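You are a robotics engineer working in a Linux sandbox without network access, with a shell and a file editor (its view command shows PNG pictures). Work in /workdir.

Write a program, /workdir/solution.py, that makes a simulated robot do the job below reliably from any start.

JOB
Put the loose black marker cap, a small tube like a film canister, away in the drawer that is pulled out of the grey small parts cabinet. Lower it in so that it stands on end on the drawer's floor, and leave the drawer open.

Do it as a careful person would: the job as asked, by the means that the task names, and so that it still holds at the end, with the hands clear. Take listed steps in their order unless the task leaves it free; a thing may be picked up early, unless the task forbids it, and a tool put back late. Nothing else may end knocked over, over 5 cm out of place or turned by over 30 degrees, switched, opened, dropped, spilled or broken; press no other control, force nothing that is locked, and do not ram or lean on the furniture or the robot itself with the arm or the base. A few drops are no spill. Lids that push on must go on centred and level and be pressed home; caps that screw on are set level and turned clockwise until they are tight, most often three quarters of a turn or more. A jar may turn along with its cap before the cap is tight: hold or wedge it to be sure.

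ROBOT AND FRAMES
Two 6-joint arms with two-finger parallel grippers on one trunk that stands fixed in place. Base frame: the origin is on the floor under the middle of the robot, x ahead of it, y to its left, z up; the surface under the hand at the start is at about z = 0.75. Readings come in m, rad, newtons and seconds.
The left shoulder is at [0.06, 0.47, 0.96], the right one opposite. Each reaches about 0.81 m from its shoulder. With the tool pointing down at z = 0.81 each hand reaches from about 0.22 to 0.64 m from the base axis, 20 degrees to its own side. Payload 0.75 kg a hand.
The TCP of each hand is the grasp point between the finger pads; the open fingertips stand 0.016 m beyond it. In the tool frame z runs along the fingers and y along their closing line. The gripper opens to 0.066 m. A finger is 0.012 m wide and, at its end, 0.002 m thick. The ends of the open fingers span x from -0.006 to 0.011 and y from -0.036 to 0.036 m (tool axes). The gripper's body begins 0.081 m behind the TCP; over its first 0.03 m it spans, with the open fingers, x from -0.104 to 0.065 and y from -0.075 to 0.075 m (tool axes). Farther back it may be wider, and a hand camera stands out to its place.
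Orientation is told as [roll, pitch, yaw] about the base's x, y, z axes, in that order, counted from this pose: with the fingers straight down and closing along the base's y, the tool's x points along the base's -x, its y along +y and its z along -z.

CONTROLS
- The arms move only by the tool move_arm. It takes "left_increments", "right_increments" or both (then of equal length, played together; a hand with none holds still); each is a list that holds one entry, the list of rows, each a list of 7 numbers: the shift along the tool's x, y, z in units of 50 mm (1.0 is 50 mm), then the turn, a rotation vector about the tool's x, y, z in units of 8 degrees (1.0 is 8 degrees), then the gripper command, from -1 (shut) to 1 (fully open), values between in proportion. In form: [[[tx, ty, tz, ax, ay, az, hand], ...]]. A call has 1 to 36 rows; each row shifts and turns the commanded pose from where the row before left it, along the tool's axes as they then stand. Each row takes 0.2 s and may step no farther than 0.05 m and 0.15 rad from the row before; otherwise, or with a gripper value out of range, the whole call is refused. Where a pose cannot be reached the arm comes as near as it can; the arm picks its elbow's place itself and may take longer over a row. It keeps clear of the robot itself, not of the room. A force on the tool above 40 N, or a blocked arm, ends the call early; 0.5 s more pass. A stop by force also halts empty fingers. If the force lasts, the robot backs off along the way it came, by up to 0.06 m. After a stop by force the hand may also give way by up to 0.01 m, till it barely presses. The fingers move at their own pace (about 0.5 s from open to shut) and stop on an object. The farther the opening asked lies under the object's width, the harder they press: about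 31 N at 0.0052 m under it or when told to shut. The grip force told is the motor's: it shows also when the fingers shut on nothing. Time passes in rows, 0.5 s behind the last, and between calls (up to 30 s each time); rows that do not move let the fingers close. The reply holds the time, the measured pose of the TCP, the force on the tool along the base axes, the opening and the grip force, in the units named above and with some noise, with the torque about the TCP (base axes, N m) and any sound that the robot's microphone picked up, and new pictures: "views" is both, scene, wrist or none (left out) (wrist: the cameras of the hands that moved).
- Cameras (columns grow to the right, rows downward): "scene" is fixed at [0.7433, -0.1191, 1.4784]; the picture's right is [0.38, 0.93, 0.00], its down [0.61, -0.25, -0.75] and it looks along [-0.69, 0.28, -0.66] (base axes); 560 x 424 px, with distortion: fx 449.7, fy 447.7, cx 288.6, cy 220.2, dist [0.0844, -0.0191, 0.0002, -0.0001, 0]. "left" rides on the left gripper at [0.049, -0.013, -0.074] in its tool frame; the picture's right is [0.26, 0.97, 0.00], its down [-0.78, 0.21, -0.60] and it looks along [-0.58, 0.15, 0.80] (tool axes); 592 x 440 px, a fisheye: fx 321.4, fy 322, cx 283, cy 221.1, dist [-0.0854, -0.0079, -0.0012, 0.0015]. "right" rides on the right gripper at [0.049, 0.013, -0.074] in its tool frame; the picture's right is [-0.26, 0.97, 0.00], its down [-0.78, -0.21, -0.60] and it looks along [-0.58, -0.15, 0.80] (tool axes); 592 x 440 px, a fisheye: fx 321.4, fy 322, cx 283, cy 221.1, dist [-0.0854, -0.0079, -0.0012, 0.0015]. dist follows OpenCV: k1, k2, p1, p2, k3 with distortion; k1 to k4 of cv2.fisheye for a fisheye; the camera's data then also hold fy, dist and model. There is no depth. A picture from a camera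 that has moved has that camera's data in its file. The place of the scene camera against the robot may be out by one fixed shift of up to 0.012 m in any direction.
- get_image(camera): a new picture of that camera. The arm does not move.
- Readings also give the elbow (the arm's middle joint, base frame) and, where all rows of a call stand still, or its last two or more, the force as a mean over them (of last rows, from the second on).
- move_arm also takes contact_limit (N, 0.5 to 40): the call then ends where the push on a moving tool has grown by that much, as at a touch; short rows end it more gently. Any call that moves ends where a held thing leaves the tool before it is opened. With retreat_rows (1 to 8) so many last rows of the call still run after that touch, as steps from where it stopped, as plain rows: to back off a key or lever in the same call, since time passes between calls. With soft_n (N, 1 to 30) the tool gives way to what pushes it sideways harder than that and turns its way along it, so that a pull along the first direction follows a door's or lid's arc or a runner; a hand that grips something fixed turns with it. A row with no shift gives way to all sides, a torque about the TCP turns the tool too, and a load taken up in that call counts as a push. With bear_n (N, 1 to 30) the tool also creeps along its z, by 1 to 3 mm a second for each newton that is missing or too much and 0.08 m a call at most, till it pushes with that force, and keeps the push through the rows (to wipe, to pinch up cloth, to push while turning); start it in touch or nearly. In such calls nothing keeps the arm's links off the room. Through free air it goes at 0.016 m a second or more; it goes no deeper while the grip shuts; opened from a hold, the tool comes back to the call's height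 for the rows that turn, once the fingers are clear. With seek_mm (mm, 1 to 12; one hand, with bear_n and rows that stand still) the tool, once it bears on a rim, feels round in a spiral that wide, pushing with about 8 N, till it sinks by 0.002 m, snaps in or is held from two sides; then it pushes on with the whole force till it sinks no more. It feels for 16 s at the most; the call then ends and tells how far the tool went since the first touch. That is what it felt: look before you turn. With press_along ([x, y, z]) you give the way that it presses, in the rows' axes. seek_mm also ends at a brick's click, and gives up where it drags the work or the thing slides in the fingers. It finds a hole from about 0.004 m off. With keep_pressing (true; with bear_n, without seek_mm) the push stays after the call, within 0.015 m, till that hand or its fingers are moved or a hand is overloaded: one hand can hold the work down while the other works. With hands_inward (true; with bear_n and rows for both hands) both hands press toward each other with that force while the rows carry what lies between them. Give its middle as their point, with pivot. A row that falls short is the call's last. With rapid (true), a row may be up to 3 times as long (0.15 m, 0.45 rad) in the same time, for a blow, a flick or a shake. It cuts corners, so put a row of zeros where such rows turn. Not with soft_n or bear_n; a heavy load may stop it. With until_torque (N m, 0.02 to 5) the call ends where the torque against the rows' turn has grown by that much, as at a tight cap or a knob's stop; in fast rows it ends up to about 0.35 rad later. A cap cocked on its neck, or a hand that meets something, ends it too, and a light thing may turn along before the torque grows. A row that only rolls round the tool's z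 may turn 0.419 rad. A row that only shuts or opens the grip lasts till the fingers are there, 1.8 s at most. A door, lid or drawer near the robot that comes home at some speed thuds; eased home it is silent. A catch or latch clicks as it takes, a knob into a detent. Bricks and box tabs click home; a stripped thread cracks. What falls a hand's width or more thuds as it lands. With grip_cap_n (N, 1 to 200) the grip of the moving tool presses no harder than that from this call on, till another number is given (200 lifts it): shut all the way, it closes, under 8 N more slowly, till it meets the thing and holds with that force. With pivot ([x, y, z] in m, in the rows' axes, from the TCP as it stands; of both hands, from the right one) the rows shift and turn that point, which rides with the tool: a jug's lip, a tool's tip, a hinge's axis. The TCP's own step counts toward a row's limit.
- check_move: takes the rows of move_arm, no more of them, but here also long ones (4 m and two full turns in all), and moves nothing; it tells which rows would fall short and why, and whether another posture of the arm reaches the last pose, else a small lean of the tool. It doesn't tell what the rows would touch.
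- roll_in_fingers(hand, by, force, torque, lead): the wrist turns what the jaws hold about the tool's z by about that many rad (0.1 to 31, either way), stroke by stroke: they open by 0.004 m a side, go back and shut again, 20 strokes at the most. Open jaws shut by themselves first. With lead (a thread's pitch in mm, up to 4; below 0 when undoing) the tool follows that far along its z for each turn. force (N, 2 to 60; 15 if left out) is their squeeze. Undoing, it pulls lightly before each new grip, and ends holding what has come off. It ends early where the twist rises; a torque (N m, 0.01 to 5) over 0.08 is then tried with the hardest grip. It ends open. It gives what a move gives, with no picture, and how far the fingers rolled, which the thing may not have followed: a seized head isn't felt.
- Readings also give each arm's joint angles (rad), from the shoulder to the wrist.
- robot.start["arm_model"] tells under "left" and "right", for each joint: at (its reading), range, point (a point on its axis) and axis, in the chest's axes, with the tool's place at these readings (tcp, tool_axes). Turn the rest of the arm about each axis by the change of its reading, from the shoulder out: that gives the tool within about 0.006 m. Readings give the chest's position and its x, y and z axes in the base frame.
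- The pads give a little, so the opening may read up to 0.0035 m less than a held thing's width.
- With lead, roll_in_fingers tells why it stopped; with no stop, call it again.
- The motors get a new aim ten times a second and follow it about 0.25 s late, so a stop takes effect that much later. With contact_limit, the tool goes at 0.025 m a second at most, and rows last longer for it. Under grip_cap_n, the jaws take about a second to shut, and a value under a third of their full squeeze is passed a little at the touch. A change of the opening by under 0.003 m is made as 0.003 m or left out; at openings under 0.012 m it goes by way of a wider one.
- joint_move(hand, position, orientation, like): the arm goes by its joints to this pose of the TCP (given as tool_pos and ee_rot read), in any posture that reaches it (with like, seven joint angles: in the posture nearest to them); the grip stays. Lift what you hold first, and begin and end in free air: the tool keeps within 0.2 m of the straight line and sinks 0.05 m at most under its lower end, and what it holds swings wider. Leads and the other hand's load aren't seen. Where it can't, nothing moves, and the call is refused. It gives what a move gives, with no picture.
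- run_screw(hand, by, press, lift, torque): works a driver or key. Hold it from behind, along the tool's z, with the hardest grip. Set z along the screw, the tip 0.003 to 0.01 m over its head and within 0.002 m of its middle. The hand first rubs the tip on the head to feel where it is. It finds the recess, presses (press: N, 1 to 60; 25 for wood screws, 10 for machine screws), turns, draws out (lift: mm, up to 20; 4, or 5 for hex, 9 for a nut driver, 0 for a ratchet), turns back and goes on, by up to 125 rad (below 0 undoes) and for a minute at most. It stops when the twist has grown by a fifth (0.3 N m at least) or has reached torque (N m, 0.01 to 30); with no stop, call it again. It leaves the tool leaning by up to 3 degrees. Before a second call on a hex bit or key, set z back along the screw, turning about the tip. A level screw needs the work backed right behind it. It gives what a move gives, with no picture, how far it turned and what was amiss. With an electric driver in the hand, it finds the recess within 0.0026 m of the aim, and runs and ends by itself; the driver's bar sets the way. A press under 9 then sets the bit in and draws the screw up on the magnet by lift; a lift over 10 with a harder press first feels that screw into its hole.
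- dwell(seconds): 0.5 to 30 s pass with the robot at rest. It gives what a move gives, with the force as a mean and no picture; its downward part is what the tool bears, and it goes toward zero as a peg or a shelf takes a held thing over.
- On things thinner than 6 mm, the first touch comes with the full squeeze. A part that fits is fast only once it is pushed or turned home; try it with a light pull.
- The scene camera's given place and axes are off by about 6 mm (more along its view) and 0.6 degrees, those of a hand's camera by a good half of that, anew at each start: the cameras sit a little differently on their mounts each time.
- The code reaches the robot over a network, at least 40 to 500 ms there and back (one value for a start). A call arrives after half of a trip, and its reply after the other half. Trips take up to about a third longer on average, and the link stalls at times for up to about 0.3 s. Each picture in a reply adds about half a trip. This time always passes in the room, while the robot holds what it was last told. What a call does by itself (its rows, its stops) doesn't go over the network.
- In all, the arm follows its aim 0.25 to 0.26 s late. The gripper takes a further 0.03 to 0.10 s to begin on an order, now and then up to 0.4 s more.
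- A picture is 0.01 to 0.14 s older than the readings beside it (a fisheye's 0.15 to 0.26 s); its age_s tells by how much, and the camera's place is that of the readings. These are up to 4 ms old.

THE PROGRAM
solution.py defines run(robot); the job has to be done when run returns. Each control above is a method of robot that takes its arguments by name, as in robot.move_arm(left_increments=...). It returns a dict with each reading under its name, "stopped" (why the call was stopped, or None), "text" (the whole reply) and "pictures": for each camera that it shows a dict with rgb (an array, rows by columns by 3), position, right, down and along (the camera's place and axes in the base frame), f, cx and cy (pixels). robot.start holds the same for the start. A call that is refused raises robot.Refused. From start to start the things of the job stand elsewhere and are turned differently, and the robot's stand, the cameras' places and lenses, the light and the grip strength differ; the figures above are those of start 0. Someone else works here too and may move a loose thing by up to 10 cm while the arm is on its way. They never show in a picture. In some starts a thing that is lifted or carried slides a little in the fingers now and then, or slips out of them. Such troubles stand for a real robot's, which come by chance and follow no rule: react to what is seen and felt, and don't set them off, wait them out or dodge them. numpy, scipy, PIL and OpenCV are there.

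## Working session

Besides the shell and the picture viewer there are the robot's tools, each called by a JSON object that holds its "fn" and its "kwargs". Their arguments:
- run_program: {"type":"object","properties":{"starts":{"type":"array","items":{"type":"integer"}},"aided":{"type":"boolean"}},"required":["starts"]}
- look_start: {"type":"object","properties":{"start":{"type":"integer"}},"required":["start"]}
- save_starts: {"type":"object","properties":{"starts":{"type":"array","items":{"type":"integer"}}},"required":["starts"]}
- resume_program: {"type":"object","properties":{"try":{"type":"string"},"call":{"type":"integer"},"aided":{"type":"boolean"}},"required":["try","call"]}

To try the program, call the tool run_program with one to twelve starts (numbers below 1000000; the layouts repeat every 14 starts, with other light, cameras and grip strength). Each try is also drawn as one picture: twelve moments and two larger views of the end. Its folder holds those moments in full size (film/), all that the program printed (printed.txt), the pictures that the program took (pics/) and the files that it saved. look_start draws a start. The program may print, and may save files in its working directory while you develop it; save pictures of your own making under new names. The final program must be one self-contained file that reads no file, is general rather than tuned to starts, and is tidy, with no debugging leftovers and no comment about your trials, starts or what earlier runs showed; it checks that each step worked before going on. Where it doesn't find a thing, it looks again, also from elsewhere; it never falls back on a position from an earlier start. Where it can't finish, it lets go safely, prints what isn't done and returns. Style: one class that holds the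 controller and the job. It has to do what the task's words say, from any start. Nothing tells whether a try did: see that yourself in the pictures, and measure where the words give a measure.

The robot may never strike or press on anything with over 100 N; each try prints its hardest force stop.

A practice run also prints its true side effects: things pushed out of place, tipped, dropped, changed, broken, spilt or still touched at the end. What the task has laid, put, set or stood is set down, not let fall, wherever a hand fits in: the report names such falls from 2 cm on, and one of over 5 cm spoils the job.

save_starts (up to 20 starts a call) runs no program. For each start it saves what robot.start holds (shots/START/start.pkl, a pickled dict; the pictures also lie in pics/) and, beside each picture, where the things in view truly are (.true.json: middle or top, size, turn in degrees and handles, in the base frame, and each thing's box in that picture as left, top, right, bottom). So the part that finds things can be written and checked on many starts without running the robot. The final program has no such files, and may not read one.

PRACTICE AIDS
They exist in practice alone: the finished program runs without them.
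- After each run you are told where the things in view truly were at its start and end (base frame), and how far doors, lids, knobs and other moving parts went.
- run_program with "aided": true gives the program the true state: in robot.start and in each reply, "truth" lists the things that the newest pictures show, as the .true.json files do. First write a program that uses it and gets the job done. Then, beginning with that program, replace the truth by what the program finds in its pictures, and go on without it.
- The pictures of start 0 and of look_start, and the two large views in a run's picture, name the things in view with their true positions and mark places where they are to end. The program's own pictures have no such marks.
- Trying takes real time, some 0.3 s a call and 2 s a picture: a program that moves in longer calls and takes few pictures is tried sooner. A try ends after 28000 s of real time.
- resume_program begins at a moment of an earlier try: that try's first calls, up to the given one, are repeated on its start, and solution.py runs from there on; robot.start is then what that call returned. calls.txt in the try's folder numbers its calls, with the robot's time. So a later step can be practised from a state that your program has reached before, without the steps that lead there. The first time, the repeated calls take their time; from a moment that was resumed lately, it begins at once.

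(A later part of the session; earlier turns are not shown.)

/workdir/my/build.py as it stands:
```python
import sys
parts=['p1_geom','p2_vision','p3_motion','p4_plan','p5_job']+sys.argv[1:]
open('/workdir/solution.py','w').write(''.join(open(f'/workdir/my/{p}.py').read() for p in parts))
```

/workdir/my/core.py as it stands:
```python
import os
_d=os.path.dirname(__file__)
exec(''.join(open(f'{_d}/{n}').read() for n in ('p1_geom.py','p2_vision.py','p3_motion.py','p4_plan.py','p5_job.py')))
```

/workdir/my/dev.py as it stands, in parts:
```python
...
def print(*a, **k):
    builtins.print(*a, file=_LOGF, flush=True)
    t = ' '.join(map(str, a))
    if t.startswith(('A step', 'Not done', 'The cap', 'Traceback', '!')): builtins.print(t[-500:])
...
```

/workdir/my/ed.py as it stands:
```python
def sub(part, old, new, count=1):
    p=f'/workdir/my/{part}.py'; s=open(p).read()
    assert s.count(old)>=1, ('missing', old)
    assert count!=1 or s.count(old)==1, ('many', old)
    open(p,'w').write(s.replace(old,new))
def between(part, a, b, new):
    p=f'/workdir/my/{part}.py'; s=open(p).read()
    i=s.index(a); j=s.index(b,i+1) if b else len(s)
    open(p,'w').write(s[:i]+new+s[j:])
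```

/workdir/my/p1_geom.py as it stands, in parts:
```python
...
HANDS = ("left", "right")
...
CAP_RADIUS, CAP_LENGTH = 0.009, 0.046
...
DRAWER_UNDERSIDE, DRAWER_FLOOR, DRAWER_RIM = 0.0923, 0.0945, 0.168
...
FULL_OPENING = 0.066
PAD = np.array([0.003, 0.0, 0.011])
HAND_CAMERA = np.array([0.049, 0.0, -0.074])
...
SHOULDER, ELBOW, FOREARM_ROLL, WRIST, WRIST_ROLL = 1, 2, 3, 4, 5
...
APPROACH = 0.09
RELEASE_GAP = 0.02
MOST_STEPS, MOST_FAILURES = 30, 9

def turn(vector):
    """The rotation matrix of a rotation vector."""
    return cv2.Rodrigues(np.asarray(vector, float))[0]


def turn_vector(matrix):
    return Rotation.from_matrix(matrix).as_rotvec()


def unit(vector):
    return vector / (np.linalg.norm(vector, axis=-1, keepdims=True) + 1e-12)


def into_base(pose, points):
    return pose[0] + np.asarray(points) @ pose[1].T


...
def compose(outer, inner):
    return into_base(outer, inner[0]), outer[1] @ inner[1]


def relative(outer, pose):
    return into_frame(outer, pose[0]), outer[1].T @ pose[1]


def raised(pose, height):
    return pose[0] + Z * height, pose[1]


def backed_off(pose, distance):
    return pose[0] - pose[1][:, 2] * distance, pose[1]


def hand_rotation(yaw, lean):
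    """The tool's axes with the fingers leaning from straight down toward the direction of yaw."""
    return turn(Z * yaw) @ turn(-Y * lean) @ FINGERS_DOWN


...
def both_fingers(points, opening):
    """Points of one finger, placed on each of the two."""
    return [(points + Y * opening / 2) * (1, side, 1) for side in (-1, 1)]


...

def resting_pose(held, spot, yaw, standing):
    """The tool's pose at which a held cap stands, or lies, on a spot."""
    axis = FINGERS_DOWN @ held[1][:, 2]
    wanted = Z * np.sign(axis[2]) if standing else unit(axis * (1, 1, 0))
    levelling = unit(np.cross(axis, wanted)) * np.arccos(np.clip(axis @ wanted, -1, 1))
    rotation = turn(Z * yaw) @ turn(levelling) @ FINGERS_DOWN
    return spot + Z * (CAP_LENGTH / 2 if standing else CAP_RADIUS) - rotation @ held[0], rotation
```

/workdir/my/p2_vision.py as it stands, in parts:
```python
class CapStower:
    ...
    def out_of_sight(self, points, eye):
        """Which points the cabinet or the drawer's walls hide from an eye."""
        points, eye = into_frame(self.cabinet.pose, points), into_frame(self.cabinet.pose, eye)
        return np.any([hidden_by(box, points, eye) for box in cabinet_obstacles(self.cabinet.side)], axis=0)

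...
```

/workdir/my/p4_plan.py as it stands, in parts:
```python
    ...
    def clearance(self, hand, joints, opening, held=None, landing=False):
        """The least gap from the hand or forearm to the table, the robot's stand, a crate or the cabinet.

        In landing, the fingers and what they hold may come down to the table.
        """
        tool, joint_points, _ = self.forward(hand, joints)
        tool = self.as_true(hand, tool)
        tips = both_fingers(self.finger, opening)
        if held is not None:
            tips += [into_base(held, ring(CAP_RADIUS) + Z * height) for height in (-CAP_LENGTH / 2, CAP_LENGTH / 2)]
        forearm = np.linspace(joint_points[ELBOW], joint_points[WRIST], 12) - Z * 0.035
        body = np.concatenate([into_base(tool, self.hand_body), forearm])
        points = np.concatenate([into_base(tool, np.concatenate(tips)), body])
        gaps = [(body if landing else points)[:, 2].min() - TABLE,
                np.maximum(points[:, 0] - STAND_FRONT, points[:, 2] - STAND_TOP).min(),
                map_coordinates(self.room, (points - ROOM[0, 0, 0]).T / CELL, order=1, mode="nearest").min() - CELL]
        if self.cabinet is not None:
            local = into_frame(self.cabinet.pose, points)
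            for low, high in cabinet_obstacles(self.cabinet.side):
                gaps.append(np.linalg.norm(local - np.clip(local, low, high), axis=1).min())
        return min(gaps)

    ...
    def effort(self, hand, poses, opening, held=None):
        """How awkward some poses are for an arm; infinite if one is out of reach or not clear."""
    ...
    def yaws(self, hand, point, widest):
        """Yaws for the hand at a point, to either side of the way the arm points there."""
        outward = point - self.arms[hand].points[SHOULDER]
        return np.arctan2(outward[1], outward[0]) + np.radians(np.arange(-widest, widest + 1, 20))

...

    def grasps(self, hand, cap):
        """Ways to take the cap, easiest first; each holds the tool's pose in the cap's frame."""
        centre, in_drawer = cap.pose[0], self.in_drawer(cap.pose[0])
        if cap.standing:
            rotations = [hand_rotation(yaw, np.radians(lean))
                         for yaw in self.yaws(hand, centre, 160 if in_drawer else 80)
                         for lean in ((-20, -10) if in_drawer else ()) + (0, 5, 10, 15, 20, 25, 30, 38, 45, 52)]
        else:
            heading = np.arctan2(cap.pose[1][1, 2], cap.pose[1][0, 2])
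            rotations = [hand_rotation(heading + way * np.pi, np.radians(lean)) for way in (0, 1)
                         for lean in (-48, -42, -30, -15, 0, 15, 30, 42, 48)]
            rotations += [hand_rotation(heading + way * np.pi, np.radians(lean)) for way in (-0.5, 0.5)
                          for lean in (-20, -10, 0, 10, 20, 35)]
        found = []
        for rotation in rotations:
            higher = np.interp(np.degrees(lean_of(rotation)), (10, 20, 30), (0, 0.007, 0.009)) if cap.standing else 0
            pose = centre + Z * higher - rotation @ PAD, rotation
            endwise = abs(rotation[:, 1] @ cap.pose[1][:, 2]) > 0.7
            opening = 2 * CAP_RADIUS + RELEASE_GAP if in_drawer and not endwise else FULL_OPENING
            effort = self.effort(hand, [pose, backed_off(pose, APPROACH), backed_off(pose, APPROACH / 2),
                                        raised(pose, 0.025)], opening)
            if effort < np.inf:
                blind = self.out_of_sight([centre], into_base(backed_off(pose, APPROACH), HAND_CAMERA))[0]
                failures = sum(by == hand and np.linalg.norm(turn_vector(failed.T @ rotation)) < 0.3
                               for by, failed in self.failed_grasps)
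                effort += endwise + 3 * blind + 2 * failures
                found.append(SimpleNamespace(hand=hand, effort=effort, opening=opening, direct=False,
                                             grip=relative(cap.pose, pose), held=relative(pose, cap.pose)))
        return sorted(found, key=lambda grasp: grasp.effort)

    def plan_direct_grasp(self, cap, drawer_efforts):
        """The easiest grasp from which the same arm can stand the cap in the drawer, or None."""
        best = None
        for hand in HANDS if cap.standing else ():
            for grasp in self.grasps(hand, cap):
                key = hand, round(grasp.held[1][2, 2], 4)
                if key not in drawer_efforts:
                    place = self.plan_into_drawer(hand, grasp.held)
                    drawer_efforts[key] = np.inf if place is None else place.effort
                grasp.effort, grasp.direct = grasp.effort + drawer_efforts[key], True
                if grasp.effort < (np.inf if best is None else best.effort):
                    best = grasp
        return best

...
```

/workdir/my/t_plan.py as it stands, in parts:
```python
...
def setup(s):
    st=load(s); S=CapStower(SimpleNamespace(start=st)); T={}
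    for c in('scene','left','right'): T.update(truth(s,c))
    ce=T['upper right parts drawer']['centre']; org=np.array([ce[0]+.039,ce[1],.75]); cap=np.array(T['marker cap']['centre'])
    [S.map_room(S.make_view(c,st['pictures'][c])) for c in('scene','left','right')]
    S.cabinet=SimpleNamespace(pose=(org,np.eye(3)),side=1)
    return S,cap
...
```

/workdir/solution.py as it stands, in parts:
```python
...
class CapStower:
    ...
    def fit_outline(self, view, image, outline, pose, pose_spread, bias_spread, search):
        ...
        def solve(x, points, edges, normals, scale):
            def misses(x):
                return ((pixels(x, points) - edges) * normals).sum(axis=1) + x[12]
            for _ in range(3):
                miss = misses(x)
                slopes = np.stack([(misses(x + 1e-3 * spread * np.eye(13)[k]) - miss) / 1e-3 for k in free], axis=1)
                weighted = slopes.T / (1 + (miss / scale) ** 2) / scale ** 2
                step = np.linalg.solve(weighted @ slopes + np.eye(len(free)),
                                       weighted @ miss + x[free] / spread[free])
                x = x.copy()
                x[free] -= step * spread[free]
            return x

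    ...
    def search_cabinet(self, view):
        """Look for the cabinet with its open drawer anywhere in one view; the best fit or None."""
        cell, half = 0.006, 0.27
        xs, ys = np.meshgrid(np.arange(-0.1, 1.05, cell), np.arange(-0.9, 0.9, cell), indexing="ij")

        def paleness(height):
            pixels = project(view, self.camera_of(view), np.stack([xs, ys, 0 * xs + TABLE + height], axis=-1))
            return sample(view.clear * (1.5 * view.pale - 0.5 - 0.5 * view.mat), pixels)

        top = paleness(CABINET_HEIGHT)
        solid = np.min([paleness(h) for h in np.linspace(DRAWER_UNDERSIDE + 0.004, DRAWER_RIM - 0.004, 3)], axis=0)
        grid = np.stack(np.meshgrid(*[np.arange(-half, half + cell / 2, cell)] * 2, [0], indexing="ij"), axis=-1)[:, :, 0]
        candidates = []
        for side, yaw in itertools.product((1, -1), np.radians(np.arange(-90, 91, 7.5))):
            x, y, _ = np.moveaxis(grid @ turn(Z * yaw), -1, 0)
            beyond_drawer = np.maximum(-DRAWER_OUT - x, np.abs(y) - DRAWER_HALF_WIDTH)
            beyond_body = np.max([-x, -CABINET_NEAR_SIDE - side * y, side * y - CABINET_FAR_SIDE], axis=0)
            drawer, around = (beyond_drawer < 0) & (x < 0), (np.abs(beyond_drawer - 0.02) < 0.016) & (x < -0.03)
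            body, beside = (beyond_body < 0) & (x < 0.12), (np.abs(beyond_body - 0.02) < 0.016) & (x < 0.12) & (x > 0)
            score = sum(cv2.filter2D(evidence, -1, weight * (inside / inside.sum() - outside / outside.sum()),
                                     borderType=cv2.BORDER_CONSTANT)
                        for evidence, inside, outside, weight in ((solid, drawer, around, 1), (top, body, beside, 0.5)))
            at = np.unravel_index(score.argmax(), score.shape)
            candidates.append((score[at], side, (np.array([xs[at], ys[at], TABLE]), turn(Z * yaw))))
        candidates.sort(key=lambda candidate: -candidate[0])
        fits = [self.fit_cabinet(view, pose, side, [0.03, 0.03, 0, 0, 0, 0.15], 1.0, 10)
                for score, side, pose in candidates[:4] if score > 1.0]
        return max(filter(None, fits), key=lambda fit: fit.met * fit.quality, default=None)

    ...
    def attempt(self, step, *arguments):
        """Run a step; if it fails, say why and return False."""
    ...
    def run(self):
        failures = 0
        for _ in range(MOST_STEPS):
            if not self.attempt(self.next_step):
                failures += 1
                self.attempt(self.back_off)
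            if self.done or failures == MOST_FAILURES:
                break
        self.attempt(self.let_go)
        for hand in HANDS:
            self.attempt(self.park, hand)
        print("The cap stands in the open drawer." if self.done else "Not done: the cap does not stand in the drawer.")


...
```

```bash
cd /workdir && cat > my/t_cov.py <<'E'
import sys; sys.path.insert(0,'my')
from t_plan import *
from multiprocessing import Pool
def caps(S,seed,n):
    rng=np.random.default_rng(seed); out=[]
    while len(out)<2*n:
        standing=len(out)<n; h=rng.uniform(0,np.pi)
        p=np.array([np.clip(rng.normal(-.065,.03),-.119,-.005),np.clip(rng.normal(0,.03),-.058,.058),DRAWER_FLOOR+(.023 if standing else .009)])
        R=np.eye(3) if standing else turn(Z*h)@turn(Y*np.pi/2)
        e=np.array([p+R[:,2]*k*.023 for k in(-1,1)])
        if e[:,0].min()<-.121 or abs(e[:,1]).max()>.06: continue
        out.append(SimpleNamespace(pose=compose(S.cabinet.pose,(p,R)),standing=standing,local=p))
    return out
def job(s):
    S,c=setup(s); t=time.time()
    r=[any(S.grasps(h,cap) for h in HANDS) for cap in caps(S,s,10)]
    return s,sum(r[:10]),sum(r[10:]),round((time.time()-t)/20,1)
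if __name__=='__main__':
    with Pool(2) as P: R=P.map(job,range(14))
    print(R); print(np.array(R)[:,1:].mean(0))
E
time python3 my/t_cov.py
```

```text
[(0, 10, 3, 0.9), (1, 9, 1, 1.2), (2, 8, 2, 1.0), (3, 9, 1, 0.6), (4, 4, 0, 0.5), (5, 8, 1, 0.8), (6, 8, 2, 1.0), (7, 9, 2, 0.8), (8, 8, 0, 1.0), (9, 8, 2, 0.7), (10, 8, 3, 1.0), (11, 8, 3, 0.5), (12, 8, 3, 0.8), (13, 6, 3, 0.9)]
[7.929 1.857 0.836]
real	2m12.587s
user	3m48.274s
sys	0m0.370s
```

```bash
cd /workdir && cat > my/t_cov2.py <<'E'
import sys; sys.path.insert(0,'my')
from t_cov import *
def best(S,cap,gap,mode):
    c=cap.pose[0]; ax=cap.pose[1][:,2]; op=2*CAP_RADIUS+gap
    for h in sorted(HANDS,key=lambda h:np.linalg.norm(c-S.arms[h].points[SHOULDER])):
        for yaw in S.yaws(h,c,40):
            for lean in (0,6,12,18,24,30):
                z=hand_rotation(yaw,np.radians(lean))[:,2]
                if cap.standing: ys=[unit(np.cross(z,turn(Z*a)@X)) for a in np.radians(np.arange(0,360,30))]
                else: ys=[w*unit(np.cross(z,turn(Z*o)@ax)) for w in(1,-1) for o in ((0,.3,-.3) if 'o' in mode else (0,))]
                for y in ys:
                    R=np.stack([np.cross(y,z),y,z],axis=1)
                    if abs(y[2])>.3: continue
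                    for sh in ((0,.012) if cap.standing else (0,.012,-.012)) if 's' in mode else (0,):
                        pose=c+ax*sh+Z*(0 if cap.standing else abs(y[2])*op/2*.6)-R@PAD,R
                        if S.effort(h,[pose,raised(pose,.04),raised(pose,.09)],op)<np.inf: return True
    return False
def job(a):
    s,gap,mode=a
    S,c=setup(s); t=time.time()
    r=[best(S,cap,gap,mode) for cap in caps(S,s,10)]
    return s,sum(r[:10]),sum(r[10:]),round((time.time()-t)/20,1)
if __name__=='__main__':
  for gap,mode in ((.02,''),(.014,'s'),(.014,'so')):
    with Pool(2) as P: R=P.map(job,[(s,gap,mode) for s in (0,1,3,4,5,8,11,13)])
    print(gap,mode,R); print(np.array(R)[:,1:].mean(0),flush=True)
E
time python3 my/t_cov2.py
```

```text
0.02  [(0, 10, 5, 0.1), (1, 8, 2, 0.3), (3, 9, 3, 0.3), (4, 5, 3, 0.5), (5, 8, 3, 0.7), (8, 5, 1, 0.8), (11, 8, 6, 0.3), (13, 5, 5, 0.7)]
[7.25  3.5   0.463]
0.014 s [(0, 10, 7, 0.2), (1, 8, 4, 0.7), (3, 8, 3, 0.8), (4, 4, 7, 1.1), (5, 9, 4, 1.2), (8, 5, 5, 1.5), (11, 8, 7, 0.6), (13, 7, 7, 0.8)]
[7.375 5.5   0.862]
0.014 so [(0, 10, 9, 0.3), (1, 8, 6, 1.1), (3, 8, 3, 1.6), (4, 4, 8, 1.2), (5, 9, 5, 2.1), (8, 5, 6, 1.8), (11, 8, 8, 0.9), (13, 7, 7, 1.1)]
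[7.375 6.5   1.263]
real	3m51.669s
user	7m9.810s
sys	0m0.527s
```

```bash
cd /workdir && python3 - <<'E'
import sys; sys.path.insert(0,'/workdir/my')
from ed import *
between('p4_plan','    def grasps(self, hand, cap):','    def plan_direct_grasp','''    def grip_poses(self, hand, cap):
        """Yield poses of the tool from which the fingers would close on the cap."""
        centre, axis = cap.pose[0], cap.pose[1][:, 2]
        in_drawer = self.in_drawer(centre)
        if cap.standing:
            leans = ((-20, -10) if in_drawer else ()) + (0, 5, 10, 15, 20, 25, 30, 38, 45, 52)
            for yaw, lean in itertools.product(self.yaws(hand, centre, 160 if in_drawer else 80), leans):
                higher = np.interp(abs(lean), (10, 20, 30), (0, 0.007, 0.009))
                yield gripping(centre + Z * higher, hand_rotation(yaw, np.radians(lean)))
            return
        heading = np.arctan2(axis[1], axis[0])
        by_the_sides = itertools.product((0, 1), (-48, -42, -30, -15, 0, 15, 30, 42, 48))
        by_the_ends = itertools.product((-0.5, 0.5), (-20, -10, 0, 10, 20, 35))
        for way, lean in itertools.chain(by_the_sides, by_the_ends):
            yield gripping(centre, hand_rotation(heading + way * np.pi, np.radians(lean)))
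        if in_drawer:
            for yaw, lean, way, aside in itertools.product(self.yaws(hand, centre, 40), (6, 12, 18), (1, -1),
                                                           (0, 0.012, -0.012)):
                along = hand_rotation(yaw, np.radians(lean))[:, 2]
                closing = way * unit(np.cross(along, axis))
                rotation = np.stack([np.cross(closing, along), closing, along], axis=1)
                yield gripping(centre + axis * aside + Z * 0.01 * abs(closing[2]), rotation)

    def grasps(self, hand, cap):
        """Ways to take the cap, easiest first; each holds the tool's pose in the cap's frame."""
        centre, found = cap.pose[0], []
        for pose in self.grip_poses(hand, cap):
            endwise = abs(pose[1][:, 1] @ cap.pose[1][:, 2]) > 0.7
            opening = 2 * CAP_RADIUS + NARROW_GAP if self.in_drawer(centre) and not endwise else FULL_OPENING
            effort = self.effort(hand, [pose, backed_off(pose, APPROACH), backed_off(pose, APPROACH / 2),
                                        raised(pose, 0.025)], opening)
            if effort < np.inf:
                blind = self.out_of_sight([centre], into_base(backed_off(pose, APPROACH), HAND_CAMERA))[0]
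                failures = sum(by == hand and np.linalg.norm(turn_vector(failed.T @ pose[1])) < 0.3
                               for by, failed in self.failed_grasps)
                effort += endwise + 3 * blind + 2 * failures + 3 * abs(pose[1][2, 1])
                found.append(SimpleNamespace(hand=hand, effort=effort, opening=opening, direct=False,
                                             grip=relative(cap.pose, pose), held=relative(pose, cap.pose)))
        return sorted(found, key=lambda grasp: grasp.effort)

''')
sub('p1_geom','RELEASE_GAP = 0.02\n','RELEASE_GAP, NARROW_GAP = 0.02, 0.016\n')
sub('p1_geom','def resting_pose(','''def gripping(point, rotation):
    """The tool's pose with the middle of its pads at a point."""
    return point - rotation @ PAD, rotation


def resting_pose(''')
E
time python3 my/t_cov.py; sed -i "s/^MODE = .*/MODE = 'topple_drawer'/" my/scn.py; python3 my/build.py dev scn
```

```text
[(0, 10, 7, 1.3), (1, 9, 4, 1.2), (2, 7, 3, 1.3), (3, 8, 3, 1.0), (4, 4, 6, 0.9), (5, 8, 4, 1.2), (6, 8, 5, 1.3), (7, 8, 6, 1.2), (8, 7, 4, 1.3), (9, 7, 4, 1.1), (10, 8, 6, 1.3), (11, 8, 7, 0.9), (12, 9, 5, 1.1), (13, 6, 7, 1.2)]
[7.643 5.071 1.164]
real	3m11.518s
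user	5m29.050s
sys	0m0.321s
```

{"fn": "run_program", "kwargs": {"starts": [3,1,0,2,7,11,13,9], "aided": true}}

```text
start 3: the program ran to its end; ended at 143 s after 81 calls; force stops 0; side effects: none; picture: runs/019_start3/film.png
truly, at the start (base frame, m): marker cap middle [0.42, -0.202, 0.773], turned 90.0 degrees; upper right parts drawer middle [0.421, 0.034, 0.865], slid to 0.13 (shut 0.0, open 0.14); white thermo-hygrometer middle [0.6, 0.173, 0.96], turned 132.0 degrees; upper left parts drawer middle [0.551, 0.182, 0.865], slid to 0.0 (shut 0.0, open 0.14); grey small parts cabinet middle [0.56, 0.108, 0.837], turned 90.0 degrees; lower left parts drawer middle [0.551, 0.182, 0.78], slid to 0.0 (shut 0.0, open 0.14)
truly, at the end (base frame, m): marker cap middle [0.407, 0.028, 0.868], turned 127.0 degrees; upper right parts drawer middle [0.423, 0.034, 0.865], slid to 0.128 (shut 0.0, open 0.14); blue crate middle [0.47, 0.468, 0.852], turned 90.0 degrees; dark red crate middle [0.57, -0.53, 0.86], turned 90.0 degrees; white thermo-hygrometer middle [0.6, 0.173, 0.96], turned 132.0 degrees; upper left parts drawer middle [0.551, 0.182, 0.865], slid to 0.0 (shut 0.0, open 0.14)
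truly, parts that move: upper right parts drawer slides from 0 (shut) to 140 (open) mm: 130 at the start, 128 to 130 on the way, 128 at the end; upper left parts drawer slides from 0 (shut) to 140 (open) mm: 0 at the start, 0 to 0 on the way, 0 at the end; lower left parts drawer slides from 0 (shut) to 140 (open) mm: 0 at the start, 0 to 0 on the way, 0 at the end; lower right parts drawer slides from 0 (shut) to 140 (open) mm: 0 at the start, 0 to 0 on the way, 0 at the end
! TOPPLE right [394.2 38.7 977.1] 103
A step failed: the right arm cannot go straight to its goal
A step failed: the right arm cannot go straight to its goal
A step failed: the right arm cannot go straight to its goal
A step failed: the right arm cannot go straight to its goal
A step failed: the right arm cannot go straight to its goal
A step failed: the right arm cannot go straight to its goal
A step failed: the right arm did not get to its goal
The cap stands in the open drawer.

start 1: the program ran to its end; ended at 267 s after 108 calls; force stops 0; side effects: none; picture: runs/019_start1/film.png
truly, at the start (base frame, m): marker cap middle [0.469, -0.06, 0.773], turned 90.0 degrees; upper right parts drawer middle [0.47, 0.176, 0.865], slid to 0.13 (shut 0.0, open 0.14); white thermo-hygrometer middle [0.649, 0.315, 0.96], turned 132.0 degrees; upper left parts drawer middle [0.6, 0.324, 0.865], slid to 0.0 (shut 0.0, open 0.14); grey small parts cabinet middle [0.609, 0.25, 0.837], turned 90.0 degrees
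truly, at the end (base frame, m): marker cap middle [0.406, 0.13, 0.855], turned -62.0 degrees; upper right parts drawer middle [0.47, 0.176, 0.865], slid to 0.13 (shut 0.0, open 0.14); dark red crate middle [0.57, -0.48, 0.86], turned 90.0 degrees; white thermo-hygrometer middle [0.649, 0.315, 0.96], turned 132.0 degrees; upper left parts drawer middle [0.6, 0.324, 0.865], slid to 0.0 (shut 0.0, open 0.14); blue crate middle [0.519, 0.61, 0.852], turned 90.0 degrees; grey small parts cabinet middle [0.609, 0.25, 0.837], turned 90.0 degrees
truly, parts that move: upper right parts drawer slides from 0 (shut) to 140 (open) mm: 130 at the start, 130 to 130 on the way, 130 at the end; upper left parts drawer slides from 0 (shut) to 140 (open) mm: 0 at the start, 0 to 0 on the way, 0 at the end; lower left parts drawer slides from 0 (shut) to 140 (open) mm: 0 at the start, 0 to 0 on the way, 0 at the end; lower right parts drawer slides from 0 (shut) to 140 (open) mm: 0 at the start, 0 to 0 on the way, 0 at the end
! TOPPLE left [436.0 173.3 972.1] 146
A step failed: the cap is not in the fingers
A step failed: no hand can take the cap where it is
A step failed: no hand can take the cap where it is
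A step failed: no hand can take the cap where it is
A step failed: no hand can take the cap where it is
A step failed: no hand can take the cap where it is
A step failed: no hand can take the cap where it is
A step failed: no hand can take the cap where it is
A step failed: no hand can take the cap where it is
Not done: the cap does not stand in the drawer.

start 0: the program ran to its end; ended at 164 s after 77 calls; force stops 0; side effects: none; picture: runs/019_start0/film.png
truly, at the start (base frame, m): marker cap middle [0.37, -0.059, 0.773], turned 90.0 degrees; upper right parts drawer middle [0.371, 0.177, 0.865], slid to 0.13 (shut 0.0, open 0.14); white thermo-hygrometer middle [0.55, 0.316, 0.96], turned 132.0 degrees; upper left parts drawer middle [0.501, 0.325, 0.865], slid to 0.0 (shut 0.0, open 0.14); grey small parts cabinet middle [0.51, 0.251, 0.837], turned 90.0 degrees; lower right parts drawer middle [0.501, 0.177, 0.78], slid to 0.0 (shut 0.0, open 0.14); lower left parts drawer middle [0.501, 0.325, 0.78], slid to 0.0 (shut 0.0, open 0.14)
truly, at the end (base frame, m): marker cap middle [0.293, 0.166, 0.854], turned -174.0 degrees; upper right parts drawer middle [0.371, 0.177, 0.865], slid to 0.13 (shut 0.0, open 0.14); white thermo-hygrometer middle [0.55, 0.316, 0.96], turned 132.0 degrees; upper left parts drawer middle [0.501, 0.325, 0.865], slid to 0.0 (shut 0.0, open 0.14); blue crate middle [0.42, 0.611, 0.852], turned 90.0 degrees; dark red crate middle [0.52, -0.53, 0.86], turned 90.0 degrees; grey small parts cabinet middle [0.51, 0.251, 0.837], turned 90.0 degrees; lower left parts drawer middle [0.501, 0.325, 0.78], slid to 0.0 (shut 0.0, open 0.14); lower right parts drawer middle [0.501, 0.177, 0.78], slid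 to 0.0 (shut 0.0, open 0.14)
truly, parts that move: upper right parts drawer slides from 0 (shut) to 140 (open) mm: 130 at the start, 130 to 130 on the way, 130 at the end; upper left parts drawer slides from 0 (shut) to 140 (open) mm: 0 at the start, 0 to 0 on the way, 0 at the end; lower right parts drawer slides from 0 (shut) to 140 (open) mm: 0 at the start, 0 to 0 on the way, 0 at the end; lower left parts drawer slides from 0 (shut) to 140 (open) mm: 0 at the start, 0 to 0 on the way, 0 at the end
! TOPPLE left [348.4 178.7 983.4] 213
A step failed: the cap is not in the fingers
A step failed: no hand can take the cap where it is
A step failed: no hand can take the cap where it is
A step failed: no hand can take the cap where it is
A step failed: no hand can take the cap where it is
A step failed: no hand can take the cap where it is
A step failed: no hand can take the cap where it is
A step failed: no hand can take the cap where it is
A step failed: no hand can take the cap where it is
Not done: the cap does not stand in the drawer.

start 2: the program ran to its end; ended at 289 s after 142 calls; force stops 0; side effects: none; picture: runs/019_start2/film.png
truly, at the start (base frame, m): marker cap middle [0.37, -0.04, 0.773], turned 90.0 degrees; upper right parts drawer middle [0.371, 0.196, 0.865], slid to 0.13 (shut 0.0, open 0.14); white thermo-hygrometer middle [0.55, 0.335, 0.96], turned 132.0 degrees; upper left parts drawer middle [0.501, 0.344, 0.865], slid to 0.0 (shut 0.0, open 0.14); grey small parts cabinet middle [0.51, 0.27, 0.837], turned 90.0 degrees; lower right parts drawer middle [0.501, 0.196, 0.78], slid to 0.0 (shut 0.0, open 0.14); lower left parts drawer middle [0.501, 0.344, 0.78], slid to 0.0 (shut 0.0, open 0.14)
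truly, at the end (base frame, m): marker cap middle [0.355, 0.196, 0.868], turned 74.0 degrees; upper right parts drawer middle [0.372, 0.196, 0.865], slid to 0.1292 (shut 0.0, open 0.14); white thermo-hygrometer middle [0.55, 0.335, 0.96], turned 132.0 degrees; upper left parts drawer middle [0.501, 0.344, 0.865], slid to 0.0 (shut 0.0, open 0.14); dark red crate middle [0.52, -0.53, 0.86], turned 90.0 degrees; blue crate middle [0.42, 0.63, 0.852], turned 90.0 degrees; grey small parts cabinet middle [0.51, 0.27, 0.837], turned 90.0 degrees; lower left parts drawer middle [0.501, 0.344, 0.78], slid to 0.0 (shut 0.0, open 0.14); lower right parts drawer middle [0.501, 0.196, 0.78], slid to 0.0 (shut 0.0, open 0.14)
truly, parts that move: upper right parts drawer slides from 0 (shut) to 140 (open) mm: 130 at the start, 129.2 to 130.4 on the way, 129.2 at the end; upper left parts drawer slides from 0 (shut) to 140 (open) mm: 0 at the start, 0 to 0 on the way, 0 at the end; lower right parts drawer slides from 0 (shut) to 140 (open) mm: 0 at the start, 0 to 0 on the way, 0 at the end; lower left parts drawer slides from 0 (shut) to 140 (open) mm: 0 at the start, 0 to 0 on the way, 0 at the end
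! TOPPLE left [344.8 194.6 982.6] 14
A step failed: the cap is not in the fingers
The cap stands in the open drawer.

start 7: the program ran to its end; ended at 350 s after 174 calls; force stops 0; side effects: none; picture: runs/019_start7/film.png
truly, at the start (base frame, m): marker cap middle [0.417, -0.11, 0.773], turned 90.0 degrees; upper right parts drawer middle [0.418, 0.126, 0.865], slid to 0.13 (shut 0.0, open 0.14); white thermo-hygrometer middle [0.597, 0.265, 0.96], turned 132.0 degrees; upper left parts drawer middle [0.548, 0.274, 0.865], slid to 0.0 (shut 0.0, open 0.14); grey small parts cabinet middle [0.557, 0.2, 0.837], turned 90.0 degrees
truly, at the end (base frame, m): marker cap middle [0.389, 0.127, 0.868], turned 123.0 degrees; upper right parts drawer middle [0.419, 0.126, 0.865], slid to 0.1295 (shut 0.0, open 0.14); blue crate middle [0.467, 0.56, 0.852], turned 90.0 degrees; white thermo-hygrometer middle [0.597, 0.265, 0.96], turned 132.0 degrees; dark red crate middle [0.52, -0.53, 0.86], turned 90.0 degrees; upper left parts drawer middle [0.548, 0.274, 0.865], slid to 0.0 (shut 0.0, open 0.14); lower left parts drawer middle [0.548, 0.274, 0.78], slid to 0.0 (shut 0.0, open 0.14); grey small parts cabinet middle [0.557, 0.2, 0.837], turned 90.0 degrees
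truly, parts that move: upper right parts drawer slides from 0 (shut) to 140 (open) mm: 130 at the start, 129.5 to 130.2 on the way, 129.5 at the end; upper left parts drawer slides from 0 (shut) to 140 (open) mm: 0 at the start, 0 to 0 on the way, 0 at the end; lower left parts drawer slides from 0 (shut) to 140 (open) mm: 0 at the start, 0 to 0 on the way, 0 at the end; lower right parts drawer slides from 0 (shut) to 140 (open) mm: 0 at the start, 0 to 0 on the way, 0 at the end
! TOPPLE left [393.5 123.8 973.5] 203
A step failed: the cap is not in the fingers
The cap stands in the open drawer.

start 11: the program ran to its end; ended at 349 s after 174 calls; force stops 0; side effects: none; picture: runs/019_start11/film.png
truly, at the start (base frame, m): marker cap middle [0.503, -0.11, 0.773], turned 90.0 degrees; upper right parts drawer middle [0.504, 0.126, 0.865], slid to 0.13 (shut 0.0, open 0.14); white thermo-hygrometer middle [0.683, 0.265, 0.96], turned 132.0 degrees; upper left parts drawer middle [0.634, 0.274, 0.865], slid to 0.0 (shut 0.0, open 0.14); grey small parts cabinet middle [0.643, 0.2, 0.837], turned 90.0 degrees
truly, at the end (base frame, m): marker cap middle [0.468, 0.128, 0.868], turned -102.0 degrees; upper right parts drawer middle [0.506, 0.126, 0.865], slid to 0.1279 (shut 0.0, open 0.14); dark red crate middle [0.52, -0.53, 0.86], turned 90.0 degrees; blue crate middle [0.553, 0.56, 0.852], turned 90.0 degrees; white thermo-hygrometer middle [0.683, 0.265, 0.96], turned 132.0 degrees; upper left parts drawer middle [0.634, 0.274, 0.865], slid to 0.0 (shut 0.0, open 0.14)
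truly, parts that move: upper right parts drawer slides from 0 (shut) to 140 (open) mm: 130 at the start, 127.9 to 130 on the way, 127.9 at the end; upper left parts drawer slides from 0 (shut) to 140 (open) mm: 0 at the start, 0 to 0 on the way, 0 at the end; lower left parts drawer slides from 0 (shut) to 140 (open) mm: 0 at the start, 0 to 0 on the way, 0 at the end; lower right parts drawer slides from 0 (shut) to 140 (open) mm: 0 at the start, 0 to 0 on the way, 0 at the end
! TOPPLE left [463.5 121.6 972.6] 52
A step failed: the cap is not in the fingers
A step failed: no hand can take the cap where it is
The cap stands in the open drawer.

start 13: the program ran to its end; ended at 422 s after 171 calls; force stops 0; side effects: none; picture: runs/019_start13/film.png
truly, at the start (base frame, m): marker cap middle [0.39, -0.11, 0.773], turned 90.0 degrees; upper right parts drawer middle [0.391, 0.126, 0.865], slid to 0.13 (shut 0.0, open 0.14); white thermo-hygrometer middle [0.57, 0.265, 0.96], turned 132.0 degrees; upper left parts drawer middle [0.521, 0.274, 0.865], slid to 0.0 (shut 0.0, open 0.14); grey small parts cabinet middle [0.53, 0.2, 0.837], turned 90.0 degrees; lower right parts drawer middle [0.521, 0.126, 0.78], slid to 0.0 (shut 0.0, open 0.14); lower left parts drawer middle [0.521, 0.274, 0.78], slid to 0.0 (shut 0.0, open 0.14)
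truly, at the end (base frame, m): marker cap middle [0.359, 0.127, 0.868], turned 175.0 degrees; upper right parts drawer middle [0.391, 0.126, 0.865], slid to 0.1299 (shut 0.0, open 0.14); white thermo-hygrometer middle [0.57, 0.265, 0.96], turned 132.0 degrees; blue crate middle [0.44, 0.56, 0.852], turned 90.0 degrees; upper left parts drawer middle [0.521, 0.274, 0.865], slid to 0.0 (shut 0.0, open 0.14); dark red crate middle [0.57, -0.53, 0.86], turned 90.0 degrees; grey small parts cabinet middle [0.53, 0.2, 0.837], turned 90.0 degrees; lower left parts drawer middle [0.521, 0.274, 0.78], slid to 0.0 (shut 0.0, open 0.14)
truly, parts that move: upper right parts drawer slides from 0 (shut) to 140 (open) mm: 130 at the start, 129.9 to 130 on the way, 129.9 at the end; upper left parts drawer slides from 0 (shut) to 140 (open) mm: 0 at the start, 0 to 0 on the way, 0 at the end; lower right parts drawer slides from 0 (shut) to 140 (open) mm: 0 at the start, 0 to 0 on the way, 0 at the end; lower left parts drawer slides from 0 (shut) to 140 (open) mm: 0 at the start, 0 to 0 on the way, 0 at the end
! TOPPLE left [365.3 113.4 972.7] 287
A step failed: the cap is not in the fingers
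The cap stands in the open drawer.

start 9: the program ran to its end; ended at 393 s after 183 calls; force stops 0; side effects: none; picture: runs/019_start9/film.png
truly, at the start (base frame, m): marker cap middle [0.455, -0.11, 0.773], turned 90.0 degrees; upper right parts drawer middle [0.456, 0.126, 0.865], slid to 0.13 (shut 0.0, open 0.14); white thermo-hygrometer middle [0.635, 0.265, 0.96], turned 132.0 degrees; upper left parts drawer middle [0.586, 0.274, 0.865], slid to 0.0 (shut 0.0, open 0.14); grey small parts cabinet middle [0.595, 0.2, 0.837], turned 90.0 degrees
truly, at the end (base frame, m): marker cap middle [0.425, 0.126, 0.868], turned 118.0 degrees; upper right parts drawer middle [0.457, 0.126, 0.865], slid to 0.1297 (shut 0.0, open 0.14); dark red crate middle [0.52, -0.53, 0.86], turned 90.0 degrees; blue crate middle [0.505, 0.56, 0.852], turned 90.0 degrees; white thermo-hygrometer middle [0.635, 0.265, 0.96], turned 132.0 degrees; upper left parts drawer middle [0.586, 0.274, 0.865], slid to 0.0 (shut 0.0, open 0.14)
truly, parts that move: upper right parts drawer slides from 0 (shut) to 140 (open) mm: 130 at the start, 129.5 to 130 on the way, 129.7 at the end; upper left parts drawer slides from 0 (shut) to 140 (open) mm: 0 at the start, 0 to 0 on the way, 0 at the end; lower left parts drawer slides from 0 (shut) to 140 (open) mm: 0 at the start, 0 to 0 on the way, 0 at the end; lower right parts drawer slides from 0 (shut) to 140 (open) mm: 0 at the start, 0 to 0 on the way, 0 at the end
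! TOPPLE left [431.6 128.7 972.3] 62
A step failed: the cap is not in the fingers
The cap stands in the open drawer.
```

```bash
cd /workdir && python3 - <<'E'
import sys; sys.path.insert(0,'/workdir/my')
from ed import *
sub('p4_plan','''        tips = both_fingers(self.finger, opening)
''','''        tips = both_fingers(self.finger, opening) + [np.linspace(PAD - Y * opening / 2, PAD + Y * opening / 2, 12)]
''')
E
grep -nE -A14 "^! TOPPLE" runs/019_start3/log.txt | cut -c1-220; grep -n -B3 -A12 "did not get" runs/019_start3/log.txt | cut -c1-220
```

```text
58:! TOPPLE right [394.2 38.7 977.1] 103
59-81   look: #14 right w0.0167 TRUE [0.395, 0.028, 0.972] tilt 6 (0.1s)
60-81   fit_held_cap: q0.91 n49 s1.1 c[5.8 -0.6 19.8] axis[-21.6 -0.6 -53.1] world[394.9 36.5 966.0] [4.2 7.7 56.6] (0.0s)
61-81   track_cabinet: True q0.82 n62 s2.3 at[459.1 39.6 750.0] rot[0.0 0.0 -1.0] dz4.3 tw[-2.8 -0.1 -2.8] (0.1s)
62-82     move right at[395.2 37.4 991.5] err[2.0 -1.5 9.7] q[1.0 1.0 0.3 0.1 1.7 -0.3] F[-6.3, -8.9, -0.2] w0.0167
63-A step failed: the right arm cannot go straight to its goal
64-82 > back_off
65-82   plan_onto_mat: e5.14 [ 0.3  -0.09  0.75] yaw 118 standing True (0.9s)
66-82 > put_down right
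67-84     move right at[395.0 37.4 991.6] err[-7.8 -1.2 10.4] q[1.0 1.0 0.2 0.1 1.7 -0.3] F[-3.9, -6.5, 0.3] w0.0167
68-84   look: #15 right w0.0167 TRUE [0.394, 0.027, 0.972] tilt 7 (0.1s)
69-84   fit_held_cap: q0.89 n48 s0.3 c[5.8 -0.6 19.9] axis[-21.5 -0.6 -53.1] world[394.4 36.7 970.9] [5.2 7.1 56.6] (0.0s)
70-84   track_cabinet: True q0.82 n64 s0.5 at[459.5 40.0 750.0] rot[0.0 0.0 -1.1] dz3.5 tw[-2.8 -0.0 -2.8] (0.1s)
71-A step failed: the right arm cannot go straight to its goal
72-84 > back_off
113-97     move right at[393.4 35.7 989.3] err[-9.5 -3.6 8.0] q[1.0 1.0 0.2 0.1 1.7 -0.3] F[-3.7, -5.2, 0.5] w0.0167
114-98     move right at[393.4 35.7 989.4] err[-9.5 -3.6 8.1] q[1.0 1.0 0.2 0.1 1.7 -0.3] F[-2.4, -4.3, 0.5] w0.0167
115-99     move right at[393.4 35.7 989.3] err[-9.5 -3.6 8.0] q[1.0 1.0 0.2 0.1 1.7 -0.3] F[0.3, 0.4, 1.3] w0.0167
116:A step failed: the right arm did not get to its goal
117-99 > back_off
118-99   plan_onto_mat: e5.12 [ 0.3  -0.09  0.75] yaw 118 standing True (0.8s)
119-99 > put_down right
120-105     move right at[418.0 27.4 999.6] err[15.1 -11.9 18.3] q[0.9 0.7 0.9 0.0 1.2 -0.4] F[-6.2, -7.5, -4.6] w0.0167
121-105   look: #21 right w0.0167 TRUE [0.421, 0.021, 0.978] tilt 6 (0.1s)
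122-105   fit_held_cap: q0.82 n45 s0.8 c[6.4 -0.8 21.6] axis[-21.6 -0.5 -53.1] world[421.3 29.6 977.4] [-4.8 -0.7 57.1] (0.0s)
123-105   track_cabinet: True q0.88 n77 s1.6 at[457.6 39.5 750.0] rot[0.0 0.0 -0.2] dz2.5 tw[-2.4 0.2 -2.4] (0.1s)
124-107     move right at[409.5 29.8 988.2] err[8.6 -7.9 4.8] q[0.9 0.7 0.9 0.1 1.2 -0.4] F[17.3, 24.6, 5.1] w0.0167
125-108     move right at[407.4 33.2 990.5] err[6.5 -4.5 7.1] q[0.9 0.7 0.9 0.1 1.2 -0.4] F[13.7, 19.4, 3.9] w0.0167
126-110     move right at[404.0 35.4 991.6] err[3.1 -2.3 8.2] q[0.9 0.7 0.9 0.1 1.2 -0.4] F[-3.6, -4.1, -3.8] w0.0167
127-112     move right at[405.3 32.8 927.9] err[4.4 -4.9 -2.0] q[0.9 0.7 1.0 0.1 1.0 -0.4] F[-2.6, -2.6, -7.6] w0.0167
128-114     move right at[405.5 34.5 933.1] err[4.6 -3.2 3.2] q[0.9 0.7 1.0 0.1 1.0 -0.4] F[9.2, 13.6, 0.2] w0.0167
```

```bash
cd /workdir && python3 - <<'E'
import sys; sys.path.insert(0,'/workdir/my')
from ed import *
sub('p5_job','''        self.attempt(self.let_go)
''','''        for _ in range(3):
            self.attempt(self.let_go)
''')
E
python3 my/build.py && python3 - <<'E'
import ast,re,collections
s=open('/workdir/solution.py').read(); t=ast.parse(s)
load=collections.Counter(); store=set()
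for n in ast.walk(t):
    if isinstance(n,ast.Name): (load.update([n.id]) if isinstance(n.ctx,ast.Load) else store.add(n.id))
    if isinstance(n,ast.Attribute): (load.update([n.attr]) if isinstance(n.ctx,ast.Load) else store.add(n.attr))
    if isinstance(n,(ast.FunctionDef,ast.ClassDef)): store.add(n.name)
    if isinstance(n,ast.alias): store.add(n.asname or n.name)
    if isinstance(n,ast.Call) and getattr(n.func,'id','')=='SimpleNamespace': store.update(k.arg for k in n.keywords if k.arg)
print('unused:',sorted(x for x in store if not load[x]))
for f in ast.walk(t):
    if isinstance(f,ast.FunctionDef):
        names={n.id for n in ast.walk(f) if isinstance(n,ast.Name) and isinstance(n.ctx,ast.Load)}
        un=[a.arg for a in f.args.args if a.arg not in names]+[n.id for n in ast.walk(f) if isinstance(n,ast.Name) and isinstance(n.ctx,ast.Store) and n.id not in names and n.id!='_']
        if un: print(f.name,un)
print('long:',[(i+1,len(l)) for i,l in enumerate(s.split('\n')) if len(l)>120]); print(len(s.split('\n')), re.findall(r'open\(|pickle|truth|start \d|trial|debug',s))
E
```

```text
unused: ['_', '__init__']
long: [(485, 122)]
1326 []
```

```bash
cd /workdir && sed -n 485p solution.py && python3 - <<'E'
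import sys; sys.path.insert(0,'/workdir/my')
from ed import *
sub('p2_vision','''        grid = np.stack(np.meshgrid(*[np.arange(-half, half + cell / 2, cell)] * 2, [0], indexing="ij"), axis=-1)[:, :, 0]
''','''        steps = np.arange(-half, half + cell / 2, cell)
        grid = np.stack(np.meshgrid(steps, steps, [0], indexing="ij"), axis=-1)[:, :, 0]
''')
E
python3 my/build.py dev && python3 -c "
import random; random.seed(7); print([random.randrange(3000,70000)*14+k for k in (0,1,2,3,4,5,6,7,8,9,11,13)])"
```

```text
        grid = np.stack(np.meshgrid(*[np.arange(-half, half + cell / 2, cell)] * 2, [0], indexing="ij"), axis=-1)[:, :, 0]
[636230, 318809, 766502, 130595, 174920, 214723, 713040, 148435, 973148, 435969, 110807, 199723]
```

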